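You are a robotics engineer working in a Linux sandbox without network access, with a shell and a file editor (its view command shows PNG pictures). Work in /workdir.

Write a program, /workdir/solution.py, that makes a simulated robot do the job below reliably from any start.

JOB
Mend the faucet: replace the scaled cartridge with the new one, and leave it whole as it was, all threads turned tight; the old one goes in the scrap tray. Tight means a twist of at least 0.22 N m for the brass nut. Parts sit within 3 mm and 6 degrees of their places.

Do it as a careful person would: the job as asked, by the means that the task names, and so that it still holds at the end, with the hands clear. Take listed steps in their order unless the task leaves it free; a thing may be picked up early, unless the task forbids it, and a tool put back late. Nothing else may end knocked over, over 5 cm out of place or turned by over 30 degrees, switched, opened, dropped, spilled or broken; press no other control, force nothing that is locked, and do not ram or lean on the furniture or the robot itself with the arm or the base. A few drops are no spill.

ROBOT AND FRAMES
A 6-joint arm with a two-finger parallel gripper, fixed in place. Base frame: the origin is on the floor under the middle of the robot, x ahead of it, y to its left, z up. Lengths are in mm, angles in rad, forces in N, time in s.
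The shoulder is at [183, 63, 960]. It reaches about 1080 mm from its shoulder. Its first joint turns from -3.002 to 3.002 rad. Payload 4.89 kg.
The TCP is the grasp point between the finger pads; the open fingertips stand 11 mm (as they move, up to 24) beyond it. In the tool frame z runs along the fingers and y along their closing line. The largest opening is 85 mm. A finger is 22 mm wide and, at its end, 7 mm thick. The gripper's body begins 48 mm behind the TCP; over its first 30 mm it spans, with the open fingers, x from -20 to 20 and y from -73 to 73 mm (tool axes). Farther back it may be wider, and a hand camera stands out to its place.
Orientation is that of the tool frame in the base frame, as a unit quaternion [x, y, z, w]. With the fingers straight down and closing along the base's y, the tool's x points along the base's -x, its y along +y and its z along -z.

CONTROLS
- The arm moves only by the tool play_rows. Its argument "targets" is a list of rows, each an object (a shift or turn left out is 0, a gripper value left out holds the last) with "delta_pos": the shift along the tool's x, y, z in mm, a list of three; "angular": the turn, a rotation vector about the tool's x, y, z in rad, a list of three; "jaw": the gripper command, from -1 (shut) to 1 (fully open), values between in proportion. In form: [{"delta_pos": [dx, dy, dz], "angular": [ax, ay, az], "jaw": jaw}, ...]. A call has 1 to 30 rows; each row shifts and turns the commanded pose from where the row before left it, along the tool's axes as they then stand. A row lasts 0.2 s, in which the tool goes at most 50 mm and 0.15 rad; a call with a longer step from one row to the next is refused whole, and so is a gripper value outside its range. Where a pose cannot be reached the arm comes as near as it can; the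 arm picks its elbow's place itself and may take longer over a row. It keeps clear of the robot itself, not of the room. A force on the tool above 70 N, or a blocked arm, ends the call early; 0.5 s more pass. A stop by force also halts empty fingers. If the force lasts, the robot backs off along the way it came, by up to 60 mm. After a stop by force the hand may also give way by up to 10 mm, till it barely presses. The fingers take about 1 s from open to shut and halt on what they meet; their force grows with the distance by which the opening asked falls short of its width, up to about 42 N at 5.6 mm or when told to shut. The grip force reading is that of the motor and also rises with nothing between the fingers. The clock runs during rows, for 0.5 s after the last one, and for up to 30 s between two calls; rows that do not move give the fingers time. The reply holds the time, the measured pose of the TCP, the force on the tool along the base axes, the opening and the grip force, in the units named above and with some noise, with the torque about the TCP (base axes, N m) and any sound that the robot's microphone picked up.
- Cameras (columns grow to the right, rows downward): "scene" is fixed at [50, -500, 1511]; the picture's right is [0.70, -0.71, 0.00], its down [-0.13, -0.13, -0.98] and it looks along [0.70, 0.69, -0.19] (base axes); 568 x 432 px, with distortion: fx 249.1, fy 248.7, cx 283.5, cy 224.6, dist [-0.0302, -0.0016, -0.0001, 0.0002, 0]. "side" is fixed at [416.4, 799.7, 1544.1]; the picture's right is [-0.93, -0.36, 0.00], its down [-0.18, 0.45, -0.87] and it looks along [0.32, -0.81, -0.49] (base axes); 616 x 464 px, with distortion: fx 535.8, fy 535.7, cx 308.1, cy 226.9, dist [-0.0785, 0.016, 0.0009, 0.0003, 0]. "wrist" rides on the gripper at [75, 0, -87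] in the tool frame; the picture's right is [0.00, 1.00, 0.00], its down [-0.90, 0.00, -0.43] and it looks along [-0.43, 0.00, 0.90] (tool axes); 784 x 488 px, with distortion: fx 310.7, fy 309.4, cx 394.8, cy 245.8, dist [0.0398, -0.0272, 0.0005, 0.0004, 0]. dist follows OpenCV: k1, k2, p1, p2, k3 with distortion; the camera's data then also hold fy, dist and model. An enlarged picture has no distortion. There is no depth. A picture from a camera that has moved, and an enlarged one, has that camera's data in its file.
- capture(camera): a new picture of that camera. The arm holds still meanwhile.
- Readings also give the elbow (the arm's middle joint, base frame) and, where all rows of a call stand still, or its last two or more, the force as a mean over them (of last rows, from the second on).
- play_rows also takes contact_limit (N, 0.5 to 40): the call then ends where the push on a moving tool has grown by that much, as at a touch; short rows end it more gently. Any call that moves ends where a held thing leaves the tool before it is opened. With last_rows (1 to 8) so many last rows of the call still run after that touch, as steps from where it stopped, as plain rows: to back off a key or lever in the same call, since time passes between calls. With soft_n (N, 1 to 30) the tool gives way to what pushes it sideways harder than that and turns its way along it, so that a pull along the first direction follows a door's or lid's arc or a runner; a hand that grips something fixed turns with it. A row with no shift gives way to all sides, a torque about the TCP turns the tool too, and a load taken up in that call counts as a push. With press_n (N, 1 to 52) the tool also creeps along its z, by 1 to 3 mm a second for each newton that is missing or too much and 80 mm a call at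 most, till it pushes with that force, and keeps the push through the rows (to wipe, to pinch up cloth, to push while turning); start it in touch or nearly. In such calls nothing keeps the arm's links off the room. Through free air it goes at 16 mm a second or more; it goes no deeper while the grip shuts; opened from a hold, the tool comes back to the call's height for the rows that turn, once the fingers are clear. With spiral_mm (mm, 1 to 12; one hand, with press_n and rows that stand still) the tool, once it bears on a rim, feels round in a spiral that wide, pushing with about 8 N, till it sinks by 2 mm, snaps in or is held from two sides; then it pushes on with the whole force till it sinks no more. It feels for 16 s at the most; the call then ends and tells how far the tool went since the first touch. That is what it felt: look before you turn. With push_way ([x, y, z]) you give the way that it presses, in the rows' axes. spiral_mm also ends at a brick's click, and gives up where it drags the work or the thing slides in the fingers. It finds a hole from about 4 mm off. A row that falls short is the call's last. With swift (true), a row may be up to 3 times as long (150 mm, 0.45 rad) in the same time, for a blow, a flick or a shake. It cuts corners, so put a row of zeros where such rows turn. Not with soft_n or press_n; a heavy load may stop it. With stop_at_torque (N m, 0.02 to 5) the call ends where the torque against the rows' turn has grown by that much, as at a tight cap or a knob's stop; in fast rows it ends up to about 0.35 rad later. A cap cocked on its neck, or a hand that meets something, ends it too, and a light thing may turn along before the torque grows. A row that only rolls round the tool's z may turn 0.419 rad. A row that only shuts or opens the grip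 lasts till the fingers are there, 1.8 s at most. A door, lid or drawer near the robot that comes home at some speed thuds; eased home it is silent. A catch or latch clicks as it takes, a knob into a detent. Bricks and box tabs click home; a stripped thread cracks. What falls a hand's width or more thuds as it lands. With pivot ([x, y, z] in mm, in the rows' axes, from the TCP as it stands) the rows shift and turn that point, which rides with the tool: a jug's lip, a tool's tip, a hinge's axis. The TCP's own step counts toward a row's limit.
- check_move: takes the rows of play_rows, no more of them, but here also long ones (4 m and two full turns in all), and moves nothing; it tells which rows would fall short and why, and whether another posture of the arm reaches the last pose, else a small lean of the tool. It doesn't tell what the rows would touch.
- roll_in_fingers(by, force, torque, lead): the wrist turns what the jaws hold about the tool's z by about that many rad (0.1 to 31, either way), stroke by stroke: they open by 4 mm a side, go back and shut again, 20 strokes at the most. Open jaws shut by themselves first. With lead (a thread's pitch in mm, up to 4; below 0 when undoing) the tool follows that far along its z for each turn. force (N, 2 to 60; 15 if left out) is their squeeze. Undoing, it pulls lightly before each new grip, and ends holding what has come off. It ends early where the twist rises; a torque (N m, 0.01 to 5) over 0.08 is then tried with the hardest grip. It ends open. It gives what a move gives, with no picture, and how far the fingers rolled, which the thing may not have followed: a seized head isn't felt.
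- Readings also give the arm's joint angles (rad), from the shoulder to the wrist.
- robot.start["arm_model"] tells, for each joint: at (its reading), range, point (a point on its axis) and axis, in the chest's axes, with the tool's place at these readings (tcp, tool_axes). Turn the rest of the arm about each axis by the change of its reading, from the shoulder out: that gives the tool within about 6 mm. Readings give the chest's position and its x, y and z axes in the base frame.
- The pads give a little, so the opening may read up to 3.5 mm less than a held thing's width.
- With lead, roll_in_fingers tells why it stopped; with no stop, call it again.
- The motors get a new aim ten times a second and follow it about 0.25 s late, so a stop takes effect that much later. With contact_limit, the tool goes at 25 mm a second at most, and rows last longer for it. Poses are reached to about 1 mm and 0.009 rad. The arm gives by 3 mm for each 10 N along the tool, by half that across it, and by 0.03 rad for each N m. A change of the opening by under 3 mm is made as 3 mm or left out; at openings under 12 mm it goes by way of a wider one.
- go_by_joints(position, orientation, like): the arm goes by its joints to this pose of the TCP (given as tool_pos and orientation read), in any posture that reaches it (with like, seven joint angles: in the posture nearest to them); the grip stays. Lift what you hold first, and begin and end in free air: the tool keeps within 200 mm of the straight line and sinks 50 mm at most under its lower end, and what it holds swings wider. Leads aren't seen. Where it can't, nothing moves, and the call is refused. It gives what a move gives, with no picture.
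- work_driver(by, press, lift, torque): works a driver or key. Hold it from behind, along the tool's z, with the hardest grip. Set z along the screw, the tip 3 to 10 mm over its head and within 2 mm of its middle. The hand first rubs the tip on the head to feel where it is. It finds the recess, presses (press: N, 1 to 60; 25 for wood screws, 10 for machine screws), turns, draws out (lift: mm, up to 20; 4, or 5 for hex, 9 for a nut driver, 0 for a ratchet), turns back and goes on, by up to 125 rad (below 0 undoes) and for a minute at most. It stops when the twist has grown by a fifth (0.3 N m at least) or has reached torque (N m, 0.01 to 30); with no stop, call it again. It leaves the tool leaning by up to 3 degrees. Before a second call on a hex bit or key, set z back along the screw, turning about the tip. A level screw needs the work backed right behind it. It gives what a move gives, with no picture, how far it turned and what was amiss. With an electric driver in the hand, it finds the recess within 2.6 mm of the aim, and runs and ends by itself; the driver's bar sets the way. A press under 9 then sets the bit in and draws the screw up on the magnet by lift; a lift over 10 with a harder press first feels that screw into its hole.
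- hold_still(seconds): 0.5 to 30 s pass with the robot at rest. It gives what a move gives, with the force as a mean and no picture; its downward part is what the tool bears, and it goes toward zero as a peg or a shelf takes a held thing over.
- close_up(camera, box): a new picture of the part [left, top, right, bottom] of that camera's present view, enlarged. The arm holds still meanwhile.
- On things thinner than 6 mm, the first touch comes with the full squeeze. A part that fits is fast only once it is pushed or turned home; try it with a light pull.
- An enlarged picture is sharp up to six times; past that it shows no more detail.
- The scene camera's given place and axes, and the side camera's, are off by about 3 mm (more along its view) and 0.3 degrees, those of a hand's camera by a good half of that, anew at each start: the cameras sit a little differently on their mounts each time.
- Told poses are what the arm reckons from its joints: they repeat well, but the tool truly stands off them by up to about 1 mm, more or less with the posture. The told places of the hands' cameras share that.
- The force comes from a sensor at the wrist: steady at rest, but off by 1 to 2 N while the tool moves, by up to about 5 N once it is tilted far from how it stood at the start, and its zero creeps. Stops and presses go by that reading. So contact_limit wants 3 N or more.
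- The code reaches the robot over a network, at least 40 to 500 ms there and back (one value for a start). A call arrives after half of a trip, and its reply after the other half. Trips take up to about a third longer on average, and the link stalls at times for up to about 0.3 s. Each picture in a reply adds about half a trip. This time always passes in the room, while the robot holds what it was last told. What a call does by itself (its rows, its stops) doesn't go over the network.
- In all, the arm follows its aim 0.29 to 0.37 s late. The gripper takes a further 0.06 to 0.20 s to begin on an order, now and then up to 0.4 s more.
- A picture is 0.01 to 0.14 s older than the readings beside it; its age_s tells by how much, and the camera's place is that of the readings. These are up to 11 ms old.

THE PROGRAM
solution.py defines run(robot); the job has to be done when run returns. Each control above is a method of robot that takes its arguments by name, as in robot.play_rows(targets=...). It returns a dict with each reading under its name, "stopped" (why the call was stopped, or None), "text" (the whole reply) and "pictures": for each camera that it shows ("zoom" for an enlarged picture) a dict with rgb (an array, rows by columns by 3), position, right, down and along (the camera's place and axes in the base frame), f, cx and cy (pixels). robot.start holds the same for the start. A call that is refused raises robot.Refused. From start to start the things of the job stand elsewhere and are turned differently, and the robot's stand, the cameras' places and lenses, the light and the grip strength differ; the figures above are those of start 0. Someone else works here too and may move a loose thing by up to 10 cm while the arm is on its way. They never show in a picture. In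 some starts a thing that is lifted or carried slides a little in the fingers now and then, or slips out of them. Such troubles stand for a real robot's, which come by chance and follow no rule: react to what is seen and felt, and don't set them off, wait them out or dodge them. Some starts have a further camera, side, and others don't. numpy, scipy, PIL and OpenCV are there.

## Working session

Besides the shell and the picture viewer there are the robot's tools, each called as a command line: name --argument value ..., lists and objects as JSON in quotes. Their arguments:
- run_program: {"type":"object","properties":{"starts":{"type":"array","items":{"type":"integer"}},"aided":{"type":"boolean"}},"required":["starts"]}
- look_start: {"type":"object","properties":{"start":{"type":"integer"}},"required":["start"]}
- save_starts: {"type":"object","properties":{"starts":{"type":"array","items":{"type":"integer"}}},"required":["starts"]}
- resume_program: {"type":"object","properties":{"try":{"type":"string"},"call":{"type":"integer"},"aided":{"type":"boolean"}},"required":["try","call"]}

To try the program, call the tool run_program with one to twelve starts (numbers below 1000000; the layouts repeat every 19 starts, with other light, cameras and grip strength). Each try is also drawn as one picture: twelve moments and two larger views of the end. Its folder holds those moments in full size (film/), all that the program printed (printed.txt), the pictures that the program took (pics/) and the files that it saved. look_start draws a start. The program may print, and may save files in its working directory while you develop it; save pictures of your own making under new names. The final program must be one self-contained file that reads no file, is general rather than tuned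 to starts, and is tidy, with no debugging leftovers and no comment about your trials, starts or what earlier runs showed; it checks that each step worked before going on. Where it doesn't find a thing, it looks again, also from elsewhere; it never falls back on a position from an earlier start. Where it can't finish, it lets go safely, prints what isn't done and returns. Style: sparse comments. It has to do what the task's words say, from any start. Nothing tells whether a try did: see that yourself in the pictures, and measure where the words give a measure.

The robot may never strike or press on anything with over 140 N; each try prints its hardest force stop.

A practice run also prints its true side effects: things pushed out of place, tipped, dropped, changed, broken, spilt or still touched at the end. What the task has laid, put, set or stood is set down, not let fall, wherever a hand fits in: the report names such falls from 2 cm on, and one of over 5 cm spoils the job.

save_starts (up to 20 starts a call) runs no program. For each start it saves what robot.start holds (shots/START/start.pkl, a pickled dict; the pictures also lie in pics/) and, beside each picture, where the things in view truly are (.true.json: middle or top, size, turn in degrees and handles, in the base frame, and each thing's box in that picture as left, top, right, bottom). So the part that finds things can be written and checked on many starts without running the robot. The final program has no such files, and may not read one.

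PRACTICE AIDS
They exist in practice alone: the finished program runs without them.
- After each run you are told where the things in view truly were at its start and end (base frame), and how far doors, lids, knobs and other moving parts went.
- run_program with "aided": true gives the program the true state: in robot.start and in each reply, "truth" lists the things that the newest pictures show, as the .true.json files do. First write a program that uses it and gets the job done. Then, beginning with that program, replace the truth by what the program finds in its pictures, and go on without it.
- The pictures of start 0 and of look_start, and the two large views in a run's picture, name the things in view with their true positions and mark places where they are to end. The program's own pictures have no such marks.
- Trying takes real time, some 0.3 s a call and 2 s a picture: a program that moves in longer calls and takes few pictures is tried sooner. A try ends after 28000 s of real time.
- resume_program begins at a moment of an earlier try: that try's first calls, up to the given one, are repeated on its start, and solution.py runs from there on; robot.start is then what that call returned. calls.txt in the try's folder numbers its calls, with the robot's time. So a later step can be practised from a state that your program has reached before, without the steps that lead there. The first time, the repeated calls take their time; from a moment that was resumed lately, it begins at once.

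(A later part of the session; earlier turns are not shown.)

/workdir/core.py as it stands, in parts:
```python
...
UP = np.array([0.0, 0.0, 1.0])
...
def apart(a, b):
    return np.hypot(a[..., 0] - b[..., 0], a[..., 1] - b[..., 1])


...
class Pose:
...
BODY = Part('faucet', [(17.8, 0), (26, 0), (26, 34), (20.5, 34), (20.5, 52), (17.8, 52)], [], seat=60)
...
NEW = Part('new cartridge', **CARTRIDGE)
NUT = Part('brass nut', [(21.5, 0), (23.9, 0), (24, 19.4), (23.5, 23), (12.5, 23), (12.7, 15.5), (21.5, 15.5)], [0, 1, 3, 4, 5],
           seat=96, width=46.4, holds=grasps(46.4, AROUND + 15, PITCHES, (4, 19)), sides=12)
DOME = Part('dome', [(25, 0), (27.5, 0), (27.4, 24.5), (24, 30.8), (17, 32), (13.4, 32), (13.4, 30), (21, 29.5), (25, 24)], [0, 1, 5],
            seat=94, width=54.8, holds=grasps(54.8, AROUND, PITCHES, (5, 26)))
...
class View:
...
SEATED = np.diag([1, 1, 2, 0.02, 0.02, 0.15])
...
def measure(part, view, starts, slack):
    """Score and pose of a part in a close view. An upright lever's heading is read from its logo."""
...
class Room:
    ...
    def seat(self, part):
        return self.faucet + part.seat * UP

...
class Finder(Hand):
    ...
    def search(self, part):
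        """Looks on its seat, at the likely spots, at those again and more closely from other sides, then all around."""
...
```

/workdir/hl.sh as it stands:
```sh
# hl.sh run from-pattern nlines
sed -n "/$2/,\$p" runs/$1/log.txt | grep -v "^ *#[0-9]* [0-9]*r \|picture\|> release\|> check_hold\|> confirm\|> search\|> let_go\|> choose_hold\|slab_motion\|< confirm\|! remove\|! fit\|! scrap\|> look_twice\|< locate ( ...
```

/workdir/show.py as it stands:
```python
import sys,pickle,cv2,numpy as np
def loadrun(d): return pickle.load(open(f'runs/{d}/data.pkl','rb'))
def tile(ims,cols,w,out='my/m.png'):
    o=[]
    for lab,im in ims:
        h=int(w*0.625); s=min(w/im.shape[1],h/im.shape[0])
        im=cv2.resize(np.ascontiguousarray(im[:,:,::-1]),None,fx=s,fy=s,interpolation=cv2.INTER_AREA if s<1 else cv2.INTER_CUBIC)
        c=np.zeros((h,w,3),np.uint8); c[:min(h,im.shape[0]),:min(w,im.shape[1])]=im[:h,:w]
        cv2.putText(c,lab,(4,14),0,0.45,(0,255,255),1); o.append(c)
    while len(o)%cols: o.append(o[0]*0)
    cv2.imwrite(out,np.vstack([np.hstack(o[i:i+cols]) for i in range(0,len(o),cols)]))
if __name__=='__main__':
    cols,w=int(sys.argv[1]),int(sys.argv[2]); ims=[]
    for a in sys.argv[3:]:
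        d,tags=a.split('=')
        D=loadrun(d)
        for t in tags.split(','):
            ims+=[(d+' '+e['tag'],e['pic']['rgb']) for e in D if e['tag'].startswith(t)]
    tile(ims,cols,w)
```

run_program --starts '[1,3,5,7,11,15,16,17]' --aided true

```text
start 1: the program ran to its end; ended at 815 s after 439 calls; force stops 0; side effects: faucet cartridge old was dropped, not set down; picture: runs/053_start1/film.png
truly, at the start (base frame, mm): new cartridge middle [810.0, -197.0, 917.0], turned 142.0 degrees; faucet dome middle [765.0, -70.0, 990.0], turned -90.0 degrees; faucet lever middle [765.0, -36.0, 1034.0], turned -90.0 degrees; scrap tray top [750.0, 245.0, 884.0], turned 0.0 degrees
truly, at the end (base frame, mm): new cartridge middle [765.0, -70.0, 995.0], turned -129.0 degrees; faucet dome middle [764.0, -70.0, 990.0], turned -74.0 degrees; faucet lever middle [765.0, -36.0, 1034.0], turned -91.0 degrees; scaled cartridge middle [760.0, 245.0, 921.0], turned -94.0 degrees; scrap tray top [750.0, 245.0, 884.0], turned 0.0 degrees; kitchen faucet middle [765.0, -5.0, 942.0], turned -90.0 degrees
truly, parts that move: left batten screw slides from 0 (shut) to 22 (open) mm: 22 at the start, 22 to 22 on the way, 22 at the end; left cleat screw slides from 0 (shut) to 22 (open) mm: 0 at the start, 0 to 0 on the way, 0 at the end; middle cleat screw slides from 0 (shut) to 22 (open) mm: 0 at the start, 0 to 0 on the way, 0 at the end; glue gun trigger slides from 0 (shut) to 12 (open) mm: -0 at the start, -0 to -0 on the way, -0 at the end; impact driver chuck turns from 0 (shut) to 360 (open) degrees: 0 at the start, 0 to 0 on the way, 0 at the end; glue gun switch turns from -25 (shut) to 25 (open) degrees: -25 at the start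, -25 to -25 on the way, -25 at the end; impact driver trigger slides from 0 (shut) to 7 (open) mm: -0 at the start, -0 to -0 on the way, -0 at the end; right batten screw slides from 0 (shut) to 22 (open) mm: 22 at the start, 22 to 22 on the way, 22 at the end
Trying again: the dome did not come away in the fingers
Trying again: the dome slipped out of the fingers
Trying again: the scaled cartridge slipped out of the fingers
Trying again: the new cartridge slipped out of the fingers
Trying again: the brass nut slipped out of the fingers
Trying again: the dome slipped out of the fingers
The faucet is mended.

start 3: the program ran to its end; ended at 851 s after 453 calls; force stops 0; side effects: faucet cartridge old was dropped, not set down; picture: runs/053_start3/film.png
truly, at the start (base frame, mm): new cartridge middle [721.0, 461.0, 917.0], turned -66.0 degrees; faucet dome middle [590.0, 492.0, 990.0], turned -45.0 degrees; faucet lever middle [566.0, 515.0, 1034.0], turned -45.0 degrees; scrap tray top [357.0, 704.0, 884.0], turned 45.0 degrees
truly, at the end (base frame, mm): new cartridge middle [591.0, 492.0, 995.0], turned 69.0 degrees; faucet dome middle [591.0, 492.0, 990.0], turned -40.0 degrees; faucet lever middle [566.0, 515.0, 1034.0], turned -44.0 degrees; scaled cartridge middle [371.0, 719.0, 921.0], turned -59.0 degrees; scrap tray top [357.0, 704.0, 884.0], turned 45.0 degrees; kitchen faucet middle [545.0, 537.0, 942.0], turned -45.0 degrees
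truly, parts that move: vice jaw slides from 0 (shut) to 80 (open) mm: -0 at the start, -0 to -0 on the way, -0 at the end; vice screw bar turns from 0 (shut) to 200 (open) degrees: -0 at the start, -0 to -0 on the way, -0 at the end; left batten screw slides from 0 (shut) to 22 (open) mm: 22 at the start, 22 to 22 on the way, 22 at the end; charged battery gauge button slides from 0 (shut) to 2 (open) mm: -0 at the start, -0 to -0 on the way, -0 at the end; glue gun trigger slides from 0 (shut) to 12 (open) mm: -0 at the start, -0 to -0 on the way, -0 at the end; left cleat screw slides from 0 (shut) to 22 (open) mm: 0 at the start, 0 to 0 on the way, 0 at the end; middle cleat screw slides from 0 (shut) to 22 (open) mm: 0 at the start, 0 to 0 on the way, 0 at the end; glue gun switch turns from -25 (shut) to 25 (open) degrees: -25 at the start, -25 to -25 on the way, -25 at the end
Trying again: the dome did not come away in the fingers
Trying again: the dome slipped out of the fingers
Trying again: the dome slipped out of the fingers
Trying again: the brass nut slipped out of the fingers
Trying again: the brass nut slipped out of the fingers
Trying again: the scaled cartridge slipped out of the fingers
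The faucet is mended.

start 5: the program ran to its end; ended at 989 s after 504 calls; force stops 0; side effects: none; picture: runs/053_start5/film.png
truly, at the start (base frame, mm): new cartridge middle [414.0, -635.0, 917.0], turned 127.0 degrees; faucet dome middle [456.0, -484.0, 990.0], turned -135.0 degrees; faucet lever middle [480.0, -460.0, 1034.0], turned -135.0 degrees; scaled cartridge middle [456.0, -484.0, 995.0], turned -135.0 degrees; scrap tray top [668.0, -251.0, 884.0], turned -45.0 degrees
truly, at the end (base frame, mm): new cartridge middle [456.0, -485.0, 995.0], turned 172.0 degrees; faucet dome middle [455.0, -484.0, 990.0], turned -116.0 degrees; faucet lever middle [480.0, -461.0, 1034.0], turned -137.0 degrees; scaled cartridge middle [670.0, -253.0, 921.0], turned 70.0 degrees; scrap tray top [668.0, -251.0, 884.0], turned -45.0 degrees; kitchen faucet middle [502.0, -438.0, 942.0], turned -135.0 degrees
truly, parts that move: vice jaw slides from 0 (shut) to 80 (open) mm: -0 at the start, -0 to -0 on the way, -0 at the end; left batten screw slides from 0 (shut) to 22 (open) mm: 22 at the start, 22 to 22 on the way, 22 at the end; charged battery gauge button slides from 0 (shut) to 2 (open) mm: -0 at the start, -0 to -0 on the way, -0 at the end; left cleat screw slides from 0 (shut) to 22 (open) mm: 0 at the start, 0 to 0 on the way, 0 at the end; middle cleat screw slides from 0 (shut) to 22 (open) mm: 0 at the start, 0 to 0 on the way, 0 at the end; glue gun trigger slides from 0 (shut) to 12 (open) mm: -0 at the start, -0 to -0 on the way, -0 at the end; glue gun switch turns from -25 (shut) to 25 (open) degrees: -25 at the start, -25 to -25 on the way, -25 at the end; cordless drill chuck turns from 0 (shut) to 360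 (open) degrees: 0 at the start, 0 to 0 on the way, 0 at the end
Trying again: the dome slipped out of the fingers
Trying again: the dome did not come away in the fingers
Trying again: the brass nut slipped out of the fingers
Trying again: the brass nut slipped out of the fingers
Trying again: the scaled cartridge slipped out of the fingers
Trying again: the scaled cartridge slipped out of the fingers
Trying again: the dome is no longer where it was
The faucet is mended.

start 7: the program ran to its end; ended at 836 s after 439 calls; force stops 0; side effects: none; picture: runs/053_start7/film.png
truly, at the start (base frame, mm): new cartridge middle [683.0, 452.0, 917.0], turned -159.0 degrees; faucet dome middle [555.0, 527.0, 990.0], turned -45.0 degrees; faucet lever middle [531.0, 551.0, 1034.0], turned -45.0 degrees; scaled cartridge middle [555.0, 527.0, 995.0], turned -45.0 degrees; scrap tray top [322.0, 739.0, 884.0], turned 45.0 degrees
truly, at the end (base frame, mm): new cartridge middle [555.0, 526.0, 995.0], turned -28.0 degrees; faucet dome middle [555.0, 526.0, 990.0], turned -155.0 degrees; faucet lever middle [531.0, 550.0, 1034.0], turned -45.0 degrees; scaled cartridge middle [335.0, 753.0, 921.0], turned -30.0 degrees; scrap tray top [322.0, 739.0, 884.0], turned 45.0 degrees; kitchen faucet middle [509.0, 572.0, 942.0], turned -46.0 degrees
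truly, parts that move: left batten screw slides from 0 (shut) to 22 (open) mm: 22 at the start, 22 to 22 on the way, 22 at the end; left cleat screw slides from 0 (shut) to 22 (open) mm: 0 at the start, 0 to 0 on the way, 0 at the end; charged battery gauge button slides from 0 (shut) to 2 (open) mm: -0 at the start, -0 to -0 on the way, -0 at the end; glue gun trigger slides from 0 (shut) to 12 (open) mm: -0 at the start, -0 to -0 on the way, -0 at the end; impact driver chuck turns from 0 (shut) to 360 (open) degrees: 0 at the start, 0 to 0 on the way, 0 at the end; middle cleat screw slides from 0 (shut) to 22 (open) mm: 0 at the start, 0 to 0 on the way, 0 at the end; right cleat screw slides from 0 (shut) to 22 (open) mm: 0 at the start, 0 to 0 on the way, 0 at the end; cordless drill chuck turns from 0 (shut) to 360 (open) degrees: 0 at the start, 0 to 0 on the way, 0 at the end
Trying again: the lever slipped out of the fingers
Trying again: the dome did not come away in the fingers
Trying again: the dome slipped out of the fingers
Trying again: the dome slipped out of the fingers
Trying again: the dome slipped out of the fingers
Trying again: the dome slipped out of the fingers
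Trying again: the new cartridge is no longer where it was
The faucet is mended.

start 11: the program ran to its end; ended at 2008 s after 571 calls; force stops 0; side effects: none; picture: runs/053_start11/film.png
truly, at the start (base frame, mm): new cartridge middle [735.0, 373.0, 917.0], turned -155.0 degrees; faucet dome middle [626.0, 527.0, 990.0], turned -45.0 degrees; faucet lever middle [602.0, 551.0, 1034.0], turned -45.0 degrees; scaled cartridge middle [626.0, 527.0, 995.0], turned -45.0 degrees; scrap tray top [392.0, 739.0, 884.0], turned 45.0 degrees
truly, at the end (base frame, mm): new cartridge middle [735.0, 373.0, 917.0], turned -155.0 degrees; faucet dome middle [626.0, 527.0, 990.0], turned -45.0 degrees; faucet lever middle [636.0, 630.0, 893.0], turned -35.0 degrees; scaled cartridge middle [626.0, 527.0, 995.0], turned -45.0 degrees; scrap tray top [392.0, 739.0, 884.0], turned 45.0 degrees
truly, parts that move: left batten screw slides from 0 (shut) to 22 (open) mm: 22 at the start, 22 to 22 on the way, 22 at the end; charged battery gauge button slides from 0 (shut) to 2 (open) mm: -0 at the start, -0 to -0 on the way, -0 at the end; left cleat screw slides from 0 (shut) to 22 (open) mm: 0 at the start, 0 to 0 on the way, 0 at the end; glue gun trigger slides from 0 (shut) to 12 (open) mm: -0 at the start, -0 to -0 on the way, -0 at the end; middle cleat screw slides from 0 (shut) to 22 (open) mm: 0 at the start, 0 to 0 on the way, 0 at the end; flat battery gauge button slides from 0 (shut) to 2 (open) mm: -0 at the start, -0 to -0 on the way, -0 at the end; right cleat screw slides from 0 (shut) to 22 (open) mm: 0 at the start, 0 to 0 on the way, 0 at the end; impact driver chuck turns from 0 (shut) to 360 (open) degrees: 0 at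 the start, 0 to 0 on the way, 0 at the end
Trying again: the lever did not come away in the fingers
Trying again: the fingers cannot get at the lever
Trying again: the fingers cannot get at the lever
Giving up: the lever was not found. Not done: take off the lever, take off the dome, take off the brass nut, put the scaled cartridge in the scrap tray, fit the new cartridge, fit the brass nut, fit the dome, fit the lever.

start 15: the program ran to its end; ended at 2132 s after 890 calls; force stops 0; side effects: none; picture: runs/053_start15/film.png
truly, at the start (base frame, mm): new cartridge middle [709.0, 366.0, 917.0], turned 54.0 degrees; faucet dome middle [661.0, 492.0, 990.0], turned -45.0 degrees; faucet lever middle [637.0, 515.0, 1034.0], turned -45.0 degrees; scaled cartridge middle [661.0, 492.0, 995.0], turned -45.0 degrees; scrap tray top [428.0, 704.0, 884.0], turned 45.0 degrees
truly, at the end (base frame, mm): new cartridge middle [660.0, 491.0, 995.0], turned -171.0 degrees; faucet dome middle [661.0, 490.0, 990.0], turned -45.0 degrees; faucet lever middle [858.0, 292.0, 898.0], turned -150.0 degrees; scaled cartridge middle [434.0, 712.0, 921.0], turned -8.0 degrees; scrap tray top [428.0, 704.0, 884.0], turned 45.0 degrees
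truly, parts that move: vice jaw slides from 0 (shut) to 80 (open) mm: -0 at the start, -0 to -0 on the way, -0 at the end; vice screw bar turns from 0 (shut) to 200 (open) degrees: -0 at the start, -0 to -0 on the way, -0 at the end; left batten screw slides from 0 (shut) to 22 (open) mm: 22 at the start, 22 to 22 on the way, 22 at the end; left cleat screw slides from 0 (shut) to 22 (open) mm: 0 at the start, 0 to 0 on the way, 0 at the end; middle cleat screw slides from 0 (shut) to 22 (open) mm: 0 at the start, 0 to 0 on the way, 0 at the end; glue gun trigger slides from 0 (shut) to 12 (open) mm: -0 at the start, -0 to -0 on the way, -0 at the end; right cleat screw slides from 0 (shut) to 22 (open) mm: 0 at the start, 0 to 0 on the way, 0 at the end; impact driver chuck turns from 0 (shut) to 360 (open) degrees: 0 at the start, 0 to 0 on the way, 0 at the end
Trying again: the lever slipped out of the fingers
Trying again: the lever slipped out of the fingers
Trying again: the lever slipped out of the fingers
Trying again: the dome did not come away in the fingers
Trying again: the scaled cartridge slipped out of the fingers
Trying again: the scaled cartridge did not come away in the fingers
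Trying again: the dome is not on its seat
Giving up: the dome was not found. Not done: fit the dome, fit the lever.

start 16: the program ran to its end; ended at 862 s after 419 calls; force stops 0; side effects: none; picture: runs/053_start16/film.png
truly, at the start (base frame, mm): new cartridge middle [727.0, 494.0, 917.0], turned 104.0 degrees; faucet dome middle [555.0, 598.0, 990.0], turned -45.0 degrees; faucet lever middle [531.0, 621.0, 1034.0], turned -45.0 degrees; scrap tray top [322.0, 810.0, 884.0], turned 45.0 degrees
truly, at the end (base frame, mm): new cartridge middle [555.0, 597.0, 995.0], turned -120.0 degrees; faucet dome middle [556.0, 597.0, 990.0], turned 60.0 degrees; faucet lever middle [531.0, 621.0, 1034.0], turned -46.0 degrees; scaled cartridge middle [306.0, 794.0, 921.0], turned -30.0 degrees; scrap tray top [322.0, 810.0, 884.0], turned 45.0 degrees
truly, parts that move: left batten screw slides from 0 (shut) to 22 (open) mm: 22 at the start, 22 to 22 on the way, 22 at the end; glue gun trigger slides from 0 (shut) to 12 (open) mm: -0 at the start, -0 to -0 on the way, -0 at the end; impact driver chuck turns from 0 (shut) to 360 (open) degrees: 0 at the start, 0 to 0 on the way, 0 at the end; charged battery release button slides from 0 (shut) to 3 (open) mm: -0 at the start, -0 to -0 on the way, -0 at the end; left cleat screw slides from 0 (shut) to 22 (open) mm: 0 at the start, 0 to 0 on the way, 0 at the end; middle cleat screw slides from 0 (shut) to 22 (open) mm: 0 at the start, 0 to 0 on the way, 0 at the end; vice jaw slides from 0 (shut) to 80 (open) mm: -0 at the start, -0 to -0 on the way, -0 at the end; vice screw bar turns from 0 (shut) to 200 (open) degrees: -0 at the start, -0 to -0 on the way, -0 at the end
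Trying again: the dome did not come away in the fingers
Trying again: the dome slipped out of the fingers
Trying again: the dome slipped out of the fingers
Trying again: the dome slipped out of the fingers
Trying again: the brass nut slipped out of the fingers
The faucet is mended.

start 17: the program ran to its end; ended at 986 s after 504 calls; force stops 0; side effects: none; picture: runs/053_start17/film.png
truly, at the start (base frame, mm): new cartridge middle [786.0, 444.0, 917.0], turned -170.0 degrees; faucet dome middle [661.0, 492.0, 990.0], turned -45.0 degrees; faucet lever middle [637.0, 515.0, 1034.0], turned -45.0 degrees; scaled cartridge middle [661.0, 492.0, 995.0], turned -45.0 degrees; scrap tray top [428.0, 704.0, 884.0], turned 45.0 degrees
truly, at the end (base frame, mm): new cartridge middle [661.0, 491.0, 995.0], turned -131.0 degrees; faucet dome middle [661.0, 492.0, 990.0], turned -45.0 degrees; faucet lever middle [637.0, 515.0, 1034.0], turned -46.0 degrees; scaled cartridge middle [434.0, 711.0, 921.0], turned -30.0 degrees; scrap tray top [428.0, 704.0, 884.0], turned 45.0 degrees
truly, parts that move: left batten screw slides from 0 (shut) to 22 (open) mm: 22 at the start, 22 to 22 on the way, 22 at the end; charged battery gauge button slides from 0 (shut) to 2 (open) mm: -0 at the start, -0 to -0 on the way, -0 at the end; impact driver chuck turns from 0 (shut) to 360 (open) degrees: 0 at the start, 0 to 0 on the way, 0 at the end; glue gun trigger slides from 0 (shut) to 12 (open) mm: -0 at the start, -0 to -0 on the way, -0 at the end; impact driver trigger slides from 0 (shut) to 7 (open) mm: -0 at the start, -0 to -0 on the way, -0 at the end; cordless drill chuck turns from 0 (shut) to 360 (open) degrees: 0 at the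 start, 0 to 0 on the way, 0 at the end; left cleat screw slides from 0 (shut) to 22 (open) mm: 0 at the start, 0 to 0 on the way, 0 at the end; middle cleat screw slides from 0 (shut) to 22 (open) mm: 0 at the start, 0 to 0 on the way, 0 at the end
Trying again: the lever did not come away in the fingers
Trying again: the fingers cannot get at the lever
Trying again: the brass nut slipped out of the fingers
Trying again: the brass nut slipped out of the fingers
Trying again: the new cartridge slipped out of the fingers
Trying again: the new cartridge slipped out of the fingers
Trying again: the brass nut slipped out of the fingers
Trying again: the lever is no longer where it was
The faucet is mended.
```

```bash
cd /workdir; sh hl.sh 053_start1 "> scrap" 45; echo ......; sh hl.sh 053_start3 "> scrap" 45
```

```text
> scrap scaled cartridge
> find_tray
> inspect scaled cartridge
fit (0.44, <[764.7 -70.2 957.7] tilt 1 yaw 90.2>) 
< choose_hold <[ 0. 0. 62.1] tilt 180 yaw 60.0> 0.1s
> work_loose scaled cartridge
TRUE scaled cartridge [765.0, -69.0, 1037.0] yaw -90.0 tilt 0 [1000.0, 1075.0]
> put_down [(77, 3)]
< choose_rest <[770.2 244.7 884. ] tilt 0 yaw 90.0> 0.1s
TRUE scaled cartridge [765.0, -69.0, 1103.0] yaw -90.0 tilt 0 [1066.0, 1140.0]
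INJECT put_down 6 10
TRUE scaled cartridge [725.0, 264.0, 902.0] yaw -36.0 tilt 90 [884.0, 919.0]
! put_down Setback('the scaled cartridge slipped out of the fingers')
> scrap scaled cartridge
> find_tray
< study (0.20, <[800.1 201.1 901.3] tilt 90 yaw 178.2>) 1.7s
< changed_spots ([ 716.4 -496.2 892. ], [875.4 -40.2 892. ], [716.4 238.8 896. ], [ 734.4 -292.2 892. ]) 0.1s
< changed_spots ([719.4 259.8 896. ], [800.4 -91.2 930.5], [ 776.4 -391.2 892. ], [ 830.4 -100.2 892. ]) 0.1s
< study (0.74, <[702.4 233.9 901.1] tilt 90 yaw 143.7>) 1.8s
< choose_hold <[-14.4 0. 59.6] tilt 120 yaw 180.0> 0.3s
fit (0.63, <[702.7 234.2 901. ] tilt 90 yaw 143.7>) 
TRUE scaled cartridge [741.0, 284.0, 949.0] yaw -36.0 tilt 90 [931.0, 967.0]
> put_down [(77, 3)]
< choose_rest <[760.2 244.9 884. ] tilt 0 yaw 0.0> 0.1s
TRUE scaled cartridge [760.0, 245.0, 976.0] yaw -93.0 tilt 1 [939.0, 1013.0]
fit (0.63, <[760.1 244.8 937.9] tilt 1 yaw -0.3>) 
fit (0.63, <[759.9 244.8 937.9] tilt 1 yaw -0.3>) 
TRUE scaled cartridge [760.0, 245.0, 921.0] yaw -93.0 tilt 0 [884.0, 958.0]
fit (0.50, <[758.2 244.4 883.9] tilt 0 yaw -2.4>) 
> find_tray
> fit new cartridge
< choose_hold <[ 0. 0. 62.1] tilt 180 yaw 120.0> 0.1s
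fit (0.67, <[ 809.4 -196.9 879.7] tilt 0 yaw -1.2>) 
INJECT pick:new cartridge 4 11
! pick Setback('the new cartridge slipped out of the fingers')
> fit new cartridge
< study (0.69, <[ 809. -197.1 879.8] tilt 0 yaw -0.3>) 1.5s
< choose_hold <[ 0. 0. 62.1] tilt 180 yaw 120.0> 0.1s
fit (0.70, <[ 809.2 -197.2 879.7] tilt 0 yaw -0.9>) 
TRUE new cartridge [810.0, -197.0, 972.0] yaw 141.0 tilt 0 [934.0, 1009.0]
> insert new cartridge
TRUE new cartridge [766.0, -70.0, 1047.0] yaw -128.0 tilt 1 [1009.0, 1084.0]
fit (0.49, <[ 765.6 -70.3 1007.9] tilt 1 yaw 89.8>) 
fit (0.50, <[ 765.6 -70.2 1007.5] tilt 1 yaw 101.1>) 
TRUE new cartridge [766.0, -70.0, 995.0] yaw -128.0 tilt 0 [958.0, 1032.0]
......
> scrap scaled cartridge
> find_tray
> inspect scaled cartridge
fit (0.55, <[590.9 492.3 958. ] tilt 0 yaw 134.4>) 
< choose_hold <[ 0. 0. 62.1] tilt 180 yaw 90.0> 0.1s
> work_loose scaled cartridge
TRUE scaled cartridge [590.0, 492.0, 1037.0] yaw -45.0 tilt 0 [1000.0, 1074.0]
> put_down [(77, 3)]
< choose_rest <[364.3 712.2 884.1] tilt 0 yaw 150.0> 0.1s
TRUE scaled cartridge [364.0, 712.0, 1103.0] yaw -29.0 tilt 0 [1066.0, 1141.0]
INJECT put_down 0 4
TRUE scaled cartridge [360.0, 708.0, 921.0] yaw -28.0 tilt 0 [884.0, 958.0]
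! put_down Setback('the scaled cartridge slipped out of the fingers')
> scrap scaled cartridge
> find_tray
< study (0.53, <[359.7 707.8 884. ] tilt 0 yaw 0.5>) 1.9s
< choose_hold <[ 0. 0. 62.1] tilt 180 yaw -120.0> 0.1s
fit (0.62, <[359.7 707.6 884. ] tilt 0 yaw 0.7>) 
TRUE scaled cartridge [360.0, 708.0, 976.0] yaw -28.0 tilt 0 [939.0, 1013.0]
> put_down [(77, 3)]
< choose_rest <[371. 719.1 884.1] tilt 0 yaw -30.0> 0.1s
TRUE scaled cartridge [371.0, 719.0, 976.0] yaw -59.0 tilt 0 [939.0, 1013.0]
fit (0.54, <[371.2 719.4 938.1] tilt 0 yaw -29.9>) 
fit (0.58, <[371.3 719.4 937.9] tilt 0 yaw -18.9>) 
TRUE scaled cartridge [371.0, 719.0, 921.0] yaw -59.0 tilt 0 [884.0, 958.0]
fit (0.52, <[371.1 719.3 884.1] tilt 0 yaw -29.8>) 
> find_tray
> fit new cartridge
< choose_hold <[ 0. 0. 62.1] tilt 180 yaw 150.0> 0.1s
fit (0.73, <[720.5 461.4 879.9] tilt 0 yaw -0.5>) 
TRUE new cartridge [721.0, 460.0, 972.0] yaw -66.0 tilt 0 [935.0, 1009.0]
> insert new cartridge
TRUE new cartridge [591.0, 493.0, 1047.0] yaw 70.0 tilt 0 [1009.0, 1084.0]
fit (0.45, <[ 590.9 492.7 1008.7] tilt 0 yaw 134.9>) 
fit (0.49, <[ 591.1 492.8 1008.2] tilt 1 yaw 150.3>) 
TRUE new cartridge [591.0, 492.0, 995.0] yaw 70.0 tilt 0 [958.0, 1032.0]
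> press_home new cartridge
> inspect new cartridge
fit (0.82, <[590.9 492.4 958.3] tilt 0 yaw 134.8>) 
> fit brass nut
< choose_hold <[ 0. 0. 25.5] tilt 180 yaw -165.0> 0.1s
fit (0.72, <[853.5 155.9 880.1] tilt 0 yaw 0.2>) 
TRUE brass nut [854.0, 156.0, 947.0] yaw -60.0 tilt 0 [936.0, 959.0]
> insert brass nut
TRUE brass nut [592.0, 493.0, 1062.0] yaw 75.0 tilt 0 [1050.0, 1073.0]
```

```bash
cd /workdir; sh hl.sh 053_start11 "> remove" 70
```

```text
> remove lever
> inspect lever
fit (0.50, <[ 625. 526. 1015.6] tilt 0 yaw 135.4>) 
< choose_hold <[ 0. 0. 25.5] tilt 180 yaw 0.0> 0.0s
> work_loose lever
INJECT work_loose:lever 18 21
TRUE faucet lever [636.0, 630.0, 893.0] yaw -35.0 tilt 174 [869.0, 917.0]
! work_loose Setback('the lever did not come away in the fingers')
! pick Setback('the lever did not come away in the fingers')
> remove lever
> inspect lever
TRUE brass nut [626.0, 527.0, 987.0] yaw -45.0 tilt 0 [976.0, 999.0]
fit (0, <[ 625.6 526.5 1015.6] tilt 0 yaw 135.9>) 
! inspect Setback('the lever is not on its seat')
< locate_leaning (0.23, <[ 638.9 539.3 1021.6] tilt 59 yaw 50.6>) 25.1s
< study (0.19, <[ 616.4 530. 1035.3] tilt 90 yaw 120.8>) 30.0s
< study (0.15, <[604.7 553.5 918.8] tilt 0 yaw 133.0>) 4.5s
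< changed_spots ([700.4 691.3 892.3], [670.4 727.3 892.3], [691.4 646.3 892.3], [643.4 763.3 892.3]) 0.1s
< changed_spots ([781.4 604.3 892.3], [736.4 664.3 892.3], [676.4 631.3 892.3], [739.4 586.3 892.3]) 0.1s
< locate_leaning (0.24, <[658.6 576.1 966.7] tilt 60 yaw 22.5>) 24.6s
< study (0.38, <[665.1 609.2 906.2] tilt 173 yaw 144.3>) 30.4s
< locate_leaning (0.32, <[664.7 609.3 907. ] tilt 174 yaw 134.5>) 25.9s
< study (0.38, <[664.7 609.3 906.9] tilt 173 yaw 143.9>) 31.7s
< locate_leaning (0.43, <[664.9 609.2 906.4] tilt 173 yaw 143.7>) 26.1s
< study (0.38, <[665. 609.2 906.8] tilt 173 yaw 144.2>) 33.2s
< locate_leaning (0.44, <[665. 609.2 906.1] tilt 173 yaw 143.8>) 26.8s
< study (0.39, <[665.2 609.2 906.1] tilt 173 yaw 144.2>) 33.3s
< study (0.14, <[768.1 581.2 907.7] tilt 174 yaw 132.6>) 5.9s
< study (0.17, <[675.9 633.6 900.3] tilt 90 yaw 132.6>) 5.7s
< study (0.15, <[768.4 580.6 907.7] tilt 174 yaw 132.5>) 5.9s
< study (0.15, <[767.9 581.6 907.7] tilt 174 yaw 132.7>) 5.7s
< study (0.13, <[722.1 627.8 907.7] tilt 174 yaw -42.8>) 6.1s
< study (0.13, <[617. 735.5 900.3] tilt 90 yaw 44.1>) 5.8s
< study (0.14, <[672.2 674.5 900.3] tilt 90 yaw 119.9>) 5.6s
< study (0.16, <[782.6 690.8 880.3] tilt 0 yaw -54.8>) 6.1s
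< study (0.12, <[655.6 688.2 880.3] tilt 0 yaw 141.0>) 6.2s
< study (0.13, <[827.4 644.6 880.4] tilt 0 yaw 144.5>) 6.4s
< study (0.17, <[730.6 743.4 880.3] tilt 0 yaw -55.1>) 5.8s
< study (0.15, <[686.3 811.6 880.3] tilt 0 yaw -55.4>) 5.8s
! pick Setback('the fingers cannot get at the lever')
> remove lever
< locate_leaning (0.37, <[665. 609.2 905.8] tilt 174 yaw 144.0>) 25.6s
< study (0.32, <[664.9 609.2 906.2] tilt 173 yaw 144.4>) 31.7s
< changed_spots ([700.4 691.3 892.3], [670.4 727.3 892.3], [691.4 646.3 892.3], [643.4 763.3 892.3]) 0.1s
< changed_spots ([781.4 604.3 892.3], [736.4 664.3 892.3], [739.4 586.3 892.3], [676.4 631.3 892.3]) 0.1s
< locate_leaning (0.23, <[657.7 576.4 967.8] tilt 61 yaw 37.4>) 27.3s
< study (0.32, <[665.1 609.3 906.4] tilt 173 yaw 144.2>) 33.9s
< locate_leaning (0.38, <[664.8 609.3 906.3] tilt 173 yaw 143.7>) 25.5s
< study (0.31, <[664.7 609.2 906.5] tilt 173 yaw 144.0>) 31.7s
< study (0.24, <[664.4 608.5 907.6] tilt 174 yaw 137.2>) 4.8s
< locate_leaning (0.37, <[664.9 609.3 906.5] tilt 173 yaw 143.7>) 23.4s
< study (0.32, <[665. 609.2 906.2] tilt 173 yaw 144.2>) 28.3s
< study (0.16, <[676.1 633.3 900.3] tilt 90 yaw 132.5>) 5.2s
< study (0.14, <[773.1 560.1 938.8] tilt 90 yaw 44.8>) 5.0s
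< study (0.12, <[655.8 693.3 907.7] tilt 174 yaw 132.8>) 5.3s
< study (0.12, <[766. 707.9 880.3] tilt 0 yaw -55.2>) 5.5s
< study (0.11, <[591.9 675.7 900.3] tilt 90 yaw -19.5>) 5.8s
< study (0.14, <[828.6 615.8 900.3] tilt 90 yaw 45.8>) 6.0s
< study (0.12, <[655.8 688. 880.3] tilt 0 yaw 141.0>) 5.7s
< study (0.15, <[763.7 586.2 900.3] tilt 90 yaw 53.0>) 5.8s
< study (0.17, <[782.8 691.1 880.3] tilt 0 yaw -55.1>) 5.7s
< study (0.17, <[737.6 759.6 880.4] tilt 0 yaw -54.9>) 5.5s
< study (0.14, <[686.4 811.7 880.3] tilt 0 yaw -55.4>) 5.7s
< locate_leaning (0.32, <[665.1 609.3 905.8] tilt 173 yaw 144.6>) 27.5s
< study (0.34, <[665.3 609.5 905.6] tilt 172 yaw 144.4>) 33.8s
< changed_spots ([700.4 688.3 892.3], [673.4 724.3 892.3], [691.4 643.3 892.3], [646.4 760.3 892.3]) 0.1s
< changed_spots ([781.4 604.3 892.3], [736.4 664.3 892.3], [739.4 586.3 892.3], [676.4 628.3 892.3]) 0.1s
< locate_leaning (0.17, <[658.3 606.9 925. ] tilt 132 yaw -61.5>) 25.6s
< study (0.28, <[664.4 608.7 907.6] tilt 174 yaw 144.2>) 31.6s
< locate_leaning (0.35, <[665.2 609.4 905.6] tilt 173 yaw 144.3>) 25.8s
```

```bash
cd /workdir; sh hl.sh 053_start15 "> fit dome" 42; grep -n "picture" runs/053_start15/log.txt | awk -F: -v n=$(grep -n "dome is not on its seat" runs/053_start15/log.txt | head -1 | cut -d: -f1) '$1>n-12 && $1<n+40' | head; cat pv.py
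```

```text
> fit dome
< choose_hold <[ 0. 0. 25.1] tilt 180 yaw -60.0> 0.1s
fit (0.54, <[876.2 204.6 881.6] tilt 0 yaw -148.5>) 
TRUE faucet dome [877.0, 205.0, 951.0] yaw 32.0 tilt 0 [935.0, 967.0]
> insert dome
TRUE faucet dome [660.0, 490.0, 1064.0] yaw -45.0 tilt 1 [1047.0, 1080.0]
fit (0.51, <[ 660.2 490.1 1049.4] tilt 1 yaw 134.8>) 
fit (0.51, <[ 660.2 490.1 1049.4] tilt 1 yaw 134.8>) 
TRUE faucet dome [661.0, 490.0, 990.0] yaw -45.0 tilt 0 [974.0, 1006.0]
> inspect dome
fit (0.33, <[660.1 489.5 974.9] tilt 1 yaw 134.9>) 
! inspect Setback('the dome is not on its seat')
> fit dome
> inspect dome
fit (0.33, <[660.2 489.4 975. ] tilt 1 yaw 134.9>) 
! inspect Setback('the dome is not on its seat')
< locate_leaning (0.33, <[660.1 489.1 975.7] tilt 1 yaw -53.8>) 21.7s
< study (0.28, <[659.7 489. 975.4] tilt 0 yaw 0.1>) 23.3s
< study (0.10, <[664. 522.7 951.8] tilt 180 yaw 0.1>) 1.5s
< changed_spots ([432.9 707.3 897.3], [828.9 281.3 893.3], [702.9 368.3 893.3], [429.9 752.3 897.3]) 0.1s
< changed_spots ([429.9 707.3 897.3], [834.9 290.3 893.3], [705.9 371.3 893.3], [873.9 314.3 893.3]) 0.1s
< study (0.11, <[673.1 563.3 947.3] tilt 90 yaw 138.6>) 1.9s
< study (0.13, <[665.9 419.2 947.3] tilt 90 yaw -45.1>) 1.8s
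< study (0.20, <[826. 543.6 908.7] tilt 90 yaw -137.4>) 1.6s
< study (0.12, <[628.7 608.1 947.2] tilt 90 yaw 129.8>) 1.8s
< study (0.13, <[851.9 558.5 908.8] tilt 90 yaw -0.4>) 1.8s
< study (0.13, <[721.1 679.9 908.7] tilt 90 yaw 41.7>) 1.7s
< study (0.18, <[765.5 655.2 908.8] tilt 90 yaw 44.7>) 1.7s
< study (0.14, <[841.7 618.2 908.7] tilt 90 yaw 57.3>) 1.8s
< study (0.19, <[667.6 752.1 908.8] tilt 90 yaw 45.0>) 1.7s
< study (0.16, <[639. 729.8 908.8] tilt 90 yaw 47.0>) 1.7s
< study (0.13, <[830.5 297.9 908.8] tilt 90 yaw 23.0>) 1.8s
< study (0.12, <[827.2 295.9 908.7] tilt 90 yaw 16.4>) 1.6s
< study (0.15, <[869.1 293.2 908.7] tilt 90 yaw -149.7>) 1.6s
< study (0.23, <[389.8 620.1 908.8] tilt 90 yaw 136.4>) 1.9s
< study (0.14, <[881.4 298.4 908.7] tilt 90 yaw -147.7>) 1.8s
< study (0.17, <[453. 743.7 912.7] tilt 90 yaw -134.3>) 1.9s
< study (0.17, <[505.1 694.2 912.7] tilt 90 yaw -137.7>) 1.6s
< study (0.21, <[416.8 781.2 912.8] tilt 90 yaw 44.4>) 1.6s
< locate_leaning (0.37, <[658.8 488.6 975.9] tilt 1 yaw -48.2>) 21.9s
< study (0.28, <[658.9 489.1 974. ] tilt 2 yaw 0.7>) 23.9s
< locate_leaning (0.18, <[660.6 486. 964.4] tilt 9 yaw 157.9>) 21.8s
1148:     #638 picture 177
1162:         #642 picture 178
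1168:           #644 picture 179
1170:           #646 picture 180
1176:           #648 picture 181
1178:           #650 picture 182
1182:       #652 picture 183
1184:       #654 picture 184
1189:           #656 picture 185
import sys; from show import *
cols,w=int(sys.argv[1]),int(sys.argv[2]); ims=[]
for a in sys.argv[3:]:
    d,ks=a.split('='); D=loadrun(d)
    ims+=[(f"{d} {k} "+D[int(k)]['tag'].split('/')[-1],D[int(k)]['pic']['rgb']) for k in ks.split(',')]
tile(ims,cols,w)
```

```bash
cd /workdir; sh hl.sh 053_start17 "> remove lever" 40; grep -l "scaled cartridge slipped" runs/0[23]*/printed.txt; cat dv2.py
```

```text
> remove lever
> inspect lever
fit (0.56, <[ 659.9 492.2 1016.4] tilt 0 yaw 135.2>) 
< choose_hold <[ 0. 0. 25.5] tilt 180 yaw 0.0> 0.0s
> work_loose lever
INJECT work_loose:lever 10 21
TRUE faucet lever [643.0, 522.0, 1038.0] yaw -50.0 tilt 19 [1007.0, 1068.0]
! work_loose Setback('the lever did not come away in the fingers')
! pick Setback('the lever did not come away in the fingers')
TRUE faucet lever [641.0, 521.0, 1038.0] yaw -50.0 tilt 16 [1008.0, 1067.0]
> remove lever
> inspect lever
TRUE brass nut [661.0, 492.0, 987.0] yaw -45.0 tilt 0 [976.0, 999.0]
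fit (0.15, <[ 660.3 492.7 1016.2] tilt 0 yaw 129.4>) 
! inspect Setback('the lever is not on its seat')
< study (0.54, <[ 659.1 491.2 1025.4] tilt 16 yaw 130.7>) 5.8s
! pick Setback('the fingers cannot get at the lever')
> remove lever
< study (0.49, <[ 659.2 491.4 1025.3] tilt 16 yaw 130.7>) 5.8s
< choose_hold <[ 7.5 -0. 28. ] tilt 150 yaw 180.0> 0.5s
fit (0.48, <[ 660.3 492.3 1025.3] tilt 16 yaw 131.4>) 
> work_loose lever
TRUE faucet lever [640.0, 520.0, 1081.0] yaw -50.0 tilt 16 [1051.0, 1110.0]
> put_down [(211, 3)]
< choose_rest <[756.1 324.6 880.7] tilt 0 yaw -30.0> 0.2s
TRUE faucet lever [785.0, 307.0, 952.0] yaw 149.0 tilt 0 [934.0, 971.0]
fit (0.53, <[755.1 325.6 935.1] tilt 1 yaw -31.0>) 
fit (0.55, <[755. 325.1 935.1] tilt 1 yaw -31.0>) 
TRUE faucet lever [785.0, 307.0, 899.0] yaw 149.0 tilt 0 [880.0, 917.0]
fit (0.63, <[754.7 325.7 880.8] tilt 0 yaw -31.0>) 
> remove dome
> inspect dome
fit (0.54, <[659.9 492.3 974.7] tilt 1 yaw 135.4>) 
< choose_hold <[ 0. 0. 25.1] tilt 180 yaw 60.0> 0.1s
> work_loose dome
TRUE faucet dome [661.0, 492.0, 1031.0] yaw -45.0 tilt 0 [1015.0, 1047.0]
> put_down [(211, 3)]
< choose_rest <[876.1 204.6 880.7] tilt 0 yaw 120.0> 0.2s
TRUE faucet dome [877.0, 204.0, 951.0] yaw -60.0 tilt 0 [935.0, 967.0]
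fit (0.52, <[876.1 204.9 934.9] tilt 1 yaw 120.1>) 
runs/025_start14/printed.txt
runs/025_start15/printed.txt
runs/025_start17/printed.txt
runs/025_start18/printed.txt
runs/026_start18/printed.txt
runs/026_start2/printed.txt
from core import *
from show import *
import pickle,glob,time
np.set_printoptions(suppress=True,precision=2,linewidth=200)
M=pickle.load(open('mounts.pkl','rb'))
PARTS={'faucet lever':LEVER,'faucet dome':DOME,'brass nut':NUT,'scaled cartridge':OLD,'new cartridge':NEW}
def overlay(part,v,pose,half=None,size=400,lab=''):
    P,n=part.outline(v,pose); p=v.pixel(P)
    c=(p.min(0)+p.max(0))/2; h=half or (p.max(0)-p.min(0)).max()*0.62; s=size/2/h
    A=np.array([[s,0,size/2-s*c[0]],[0,s,size/2-s*c[1]]])
    im=cv2.warpAffine(v.rgb,A,(size,size),flags=cv2.INTER_CUBIC)
    im=np.uint8(np.clip(im*(150/max(np.percentile(im,75),1)),0,255))
    _,m=match(v,P,n,0.3)
    for q,w in zip(p,m): cv2.circle(im,tuple(np.int32(np.round((q*s+A[:,2])*4))),5,(0,255,0) if w>0.4 else (255,0,255),-1,cv2.LINE_AA,2)
    cv2.putText(im,lab,(4,14),0,0.45,(255,255,0),1)
    return im
def grid(ims,cols,out='my/m.png'):
    ims=list(ims)
    while len(ims)%cols: ims.append(ims[0]*0)
    cv2.imwrite(out,np.vstack([np.hstack(ims[i:i+cols]) for i in range(0,len(ims),cols)])[:,:,::-1])
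def views(d,tag,m=None):
    if m is None: m=M['020_'+d.split('_')[1]][0]
    return [View(e['pic'],m) for e in loadrun(d) if e['tag']==tag]
```

```bash
cd /workdir; for d in runs/02[1347]_* runs/032_*; do t=$(grep "Trying" $d/printed.txt | sed 's/Trying again: the //; s/ out of the fingers//; s/ is no longer where it was/ moved/' | tr '\n' ';'); [ -n "$t" ] && echo "${d#runs/}: $t" | cut -c1-200; done; python3 pv.py 3 520 053_start15=177,179,180
```

```text
024_start11: fingers did not close on the lever as they should;
024_start3: brass nut slipped;
024_start5: dome slipped;
024_start8: lever slipped;
024_start9: brass nut moved;brass nut slipped;brass nut is not upright yet;brass nut is not upright yet;brass nut slipped;
027_start101: brass nut slipped;
027_start102: dome slipped;
027_start104: dome slipped;
027_start108: brass nut moved;
032_start109: new cartridge slipped;lever slipped;
032_start112: dome slipped;dome slipped;
032_start113: new cartridge slipped;dome slipped;
032_start117: lever did not go home;lever did not go home;
```

View /workdir/my/m.png

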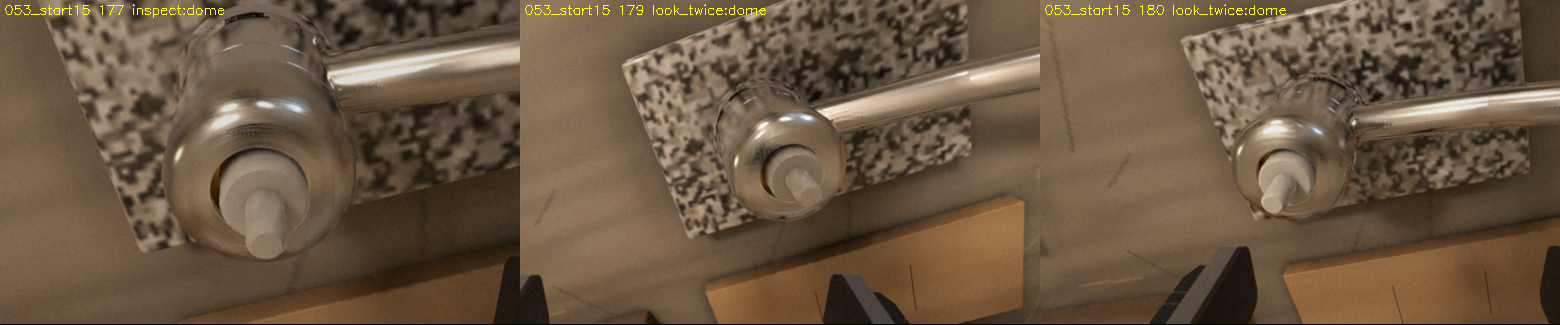

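```bash
cd /workdir; cat > t37.py <<'EOF'
import glob,re,collections,numpy as np
N={'lever':'faucet lever','dome':'faucet dome','brass nut':'brass nut','scaled cartridge':'scaled cartridge','new cartridge':'new cartridge'}
Z={'lever':1034,'dome':990,'brass nut':987,'scaled cartridge':995,'new cartridge':995}
S=collections.defaultdict(list)
for d in sorted(glob.glob('runs/0*_start*')):
    if int(d[5:8])<24: continue
    try: L=open(d+'/log.txt').read().split('\n')
    except: continue
    T={}; cur=None
    for l in L:
        m=re.search(r'TRUE ([a-z ]+) \[(.*?)\] yaw (\S+) tilt (\S+)',l)
        if m: T[m[1]]=(float(m[2].split(',')[2]),int(m[4]))
        m=re.search(r'> inspect ([a-z ]+)',l)
        if m: cur=m[1]
        m=re.search(r' fit \((\S+),',l)
        if m and cur:
            t=T.get(N[cur]); 
            if t: S[cur,abs(t[0]-Z[cur])<3.5 and t[1]<7].append((float(m[1]),d[5:].replace('_start','/')))
            cur=None
for k in sorted(S):
    v=sorted(S[k]); print(k,len(v),'median',v[len(v)//2][0], v[:9] if k[1] else v[-9:])
EOF
python3 t37.py
```

```text
('brass nut', False) 2 median 0.61 [(0.56, '053/3'), (0.61, '053/3')]
('brass nut', True) 81 median 0.68 [(0.22, '025/9'), (0.27, '025/13'), (0.6, '032/110'), (0.6, '053/15'), (0.62, '053/1'), (0.62, '053/15'), (0.63, '026/2'), (0.63, '032/119'), (0.63, '053/7')]
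('dome', True) 97 median 0.51 [(0.33, '053/15'), (0.33, '053/15'), (0.38, '025/9'), (0.43, '053/16'), (0.43, '053/16'), (0.44, '025/4'), (0.44, '026/13'), (0.44, '032/118'), (0.44, '053/15')]
('lever', False) 2 median 0.15 [(0.0, '053/11'), (0.15, '053/17')]
('lever', True) 84 median 0.55 [(0.33, '032/117'), (0.39, '032/117'), (0.41, '024/8'), (0.47, '026/9'), (0.48, '032/120'), (0.48, '053/16'), (0.49, '024/10'), (0.49, '026/2'), (0.49, '053/7')]
('new cartridge', True) 39 median 0.78 [(0.67, '053/15'), (0.75, '024/10'), (0.75, '028/104'), (0.75, '032/116'), (0.75, '032/117'), (0.75, '032/118'), (0.75, '053/1'), (0.76, '024/1'), (0.76, '024/2')]
('scaled cartridge', False) 2 median 0.06 [(0.06, '053/15'), (0.06, '053/15')]
('scaled cartridge', True) 43 median 0.51 [(0.13, '025/9'), (0.4, '053/15'), (0.44, '025/15'), (0.44, '032/109'), (0.44, '053/1'), (0.45, '032/110'), (0.46, '026/18'), (0.46, '026/2'), (0.47, '024/1')]
```

```bash
cd /workdir; cat show.py | head -20; cat > t38.py <<'EOF'
from dv2 import *
import collections,sys
from multiprocessing import Pool
def one(d):
    out=[]
    try: D=loadrun(d)
    except Exception as e: return out
    for k,e in enumerate(D):
        t=e['tag'].split('/')[-1]
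        if not t.startswith('inspect') or not e['faucet']: continue
        f=Pose(*e['faucet']); v=View(e['pic'],e['mount']); T=e['truth']
        def there(n,z): return n in T and abs(T[n]['centre'][2]-z)<3.5 and apart(np.array(T[n]['centre']),f.pos)<40
        if there('faucet lever',1034): continue
        top='dome' if there('faucet dome',990) else 'nut' if there('brass nut',987) else 'cart' if there('new cartridge',995) or there('scaled cartridge',995) else 'none'
        for part,name in ((DOME,'dome'),(NUT,'nut'),(NEW,'cart')):
            if top=='none' and part is not NEW or ['none','cart','nut','dome'].index(top)>['none','cart','nut','dome'].index(name): continue
            v.screens=[(o,f+o.seat*UP) for o in (BODY,NEW) if o is not part]; seat=f+part.seat*UP
            s,p=measure(part,v,map(seat.spun,np.arange(0,part.period,0.14)),SEATED)
            out.append((name,top,round(s,2),round(np.linalg.norm(p.pos-seat.pos),1),d.replace('_start','/'),k))
    return out
ds=[d[5:] for d in sorted(glob.glob('runs/*_start*')) if d[5:8] in('024','026','032','053')]
with Pool(8) as p: R=sum(p.map(one,ds),[])
S=collections.defaultdict(list)
for r in R: S[r[:2]].append(r[2:])
for k in sorted(S):
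    v=sorted(S[k]); print(k,len(v),v[len(v)//2][0],[tuple(map(str,x)) for x in (v[:5] if k[0]==k[1] else v[-5:])])
EOF
nproc; timeout 550 python3 t38.py | tr -d "'"
```

```text
import sys,pickle,cv2,numpy as np
def loadrun(d): return pickle.load(open(f'runs/{d}/data.pkl','rb'))
def tile(ims,cols,w,out='my/m.png'):
    o=[]
    for lab,im in ims:
        h=int(w*0.625); s=min(w/im.shape[1],h/im.shape[0])
        im=cv2.resize(np.ascontiguousarray(im[:,:,::-1]),None,fx=s,fy=s,interpolation=cv2.INTER_AREA if s<1 else cv2.INTER_CUBIC)
        c=np.zeros((h,w,3),np.uint8); c[:min(h,im.shape[0]),:min(w,im.shape[1])]=im[:h,:w]
        cv2.putText(c,lab,(4,14),0,0.45,(0,255,255),1); o.append(c)
    while len(o)%cols: o.append(o[0]*0)
    cv2.imwrite(out,np.vstack([np.hstack(o[i:i+cols]) for i in range(0,len(o),cols)]))
if __name__=='__main__':
    cols,w=int(sys.argv[1]),int(sys.argv[2]); ims=[]
    for a in sys.argv[3:]:
        d,tags=a.split('=')
        D=loadrun(d)
        for t in tags.split(','):
            ims+=[(d+' '+e['tag'],e['pic']['rgb']) for e in D if e['tag'].startswith(t)]
    tile(ims,cols,w)
2
(cart, cart) 71 0.57 [(0.39, 0.4, 053/15, 35), (0.43, 0.9, 053/3, 30), (0.44, 0.2, 032/109, 23), (0.45, 0.3, 032/110, 23), (0.45, 0.3, 053/1, 27)]
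(cart, none) 2 0.06 [(0.06, 0.1, 053/15, 118), (0.06, 0.3, 053/15, 37)]
(dome, cart) 71 0.19 [(0.24, 0.6, 053/1, 44), (0.24, 0.9, 032/110, 29), (0.24, 2.3, 053/3, 26), (0.24, 2.5, 053/3, 30), (0.25, 0.8, 053/15, 171)]
(dome, dome) 86 0.5 [(0.28, 1.0, 053/17, 14), (0.33, 1.0, 053/15, 178), (0.35, 0.9, 053/15, 177), (0.43, 0.7, 053/15, 27), (0.43, 0.8, 053/16, 17)]
(dome, nut) 68 0.21 [(0.25, 1.3, 032/120, 19), (0.25, 1.5, 026/18, 140), (0.26, 1.4, 026/2, 85), (0.27, 1.7, 032/110, 32), (0.29, 1.4, 032/116, 32)]
(nut, cart) 71 0.16 [(0.18, 0.6, 024/5, 29), (0.18, 1.0, 026/13, 60), (0.19, 0.3, 024/1, 29), (0.57, 5.6, 053/3, 26), (0.59, 5.4, 053/3, 30)]
(nut, nut) 68 0.66 [(0.57, 2.7, 053/15, 174), (0.6, 1.6, 032/110, 19), (0.6, 1.6, 053/15, 31), (0.61, 0.6, 024/4, 19), (0.61, 0.7, 053/1, 23)]
```

```bash
cd /workdir; grep -l "choose_hold" t*.py; sed -n 1,60p $(grep -l "choose_hold" t*.py | tail -1)
```

```text
t16.py
from dv2 import *
ims=[]
for s in range(12):
    d=f'020_start{s}'; m,ax,h=M[d][:3]; D=loadrun(d)
    R=Room(Pose(at(ax,880),turned(h*UP)))
    vs=views(d,'survey0')+views(d,'survey1')
    R.map_bench(vs); R.tray=find_tray(vs[1],880)
    T=[e['truth'] for e in D if 'new cartridge' in e['truth']][0]['new cartridge']
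    R.lying[NEW]=Pose(at(T['centre'],880))
    im=vs[1].flat(R.grid)[0].copy(); im[R.bare==0]//=2; im[R.clearing,2]=200
    out=[]
    for part in (LEVER,DOME,NUT,OLD):
        t=time.time(); hold=R.choose_hold(part,R.seat(part),False); t1=time.time()
        R.seated.remove(part)
        me,rest=R.choose_rest(part,hold,R.tray_spots() if part is OLD else R.bench_spots())
        R.lying[part]=rest
        out.append(f"{part.name[:5]} j6 {posture(R.seat(part)*hold)[2]:.1f} {np.round(R.faucet.local(rest.pos)[:2])} m{me:.0f} r{apart(rest.pos,SHOULDER):.0f} {t1-t:.1f}/{time.time()-t1:.1f}s")
        for p in rest.place(part.points[::3]):
            x,y=((p-R.grid[0,0])[:2]/CELL).astype(int); im[y,x]=(0,255,0)
    print(s,len(R.bench_spots()),' | '.join(out))
    ims.append(im[::-1])
grid(ims,4)
```

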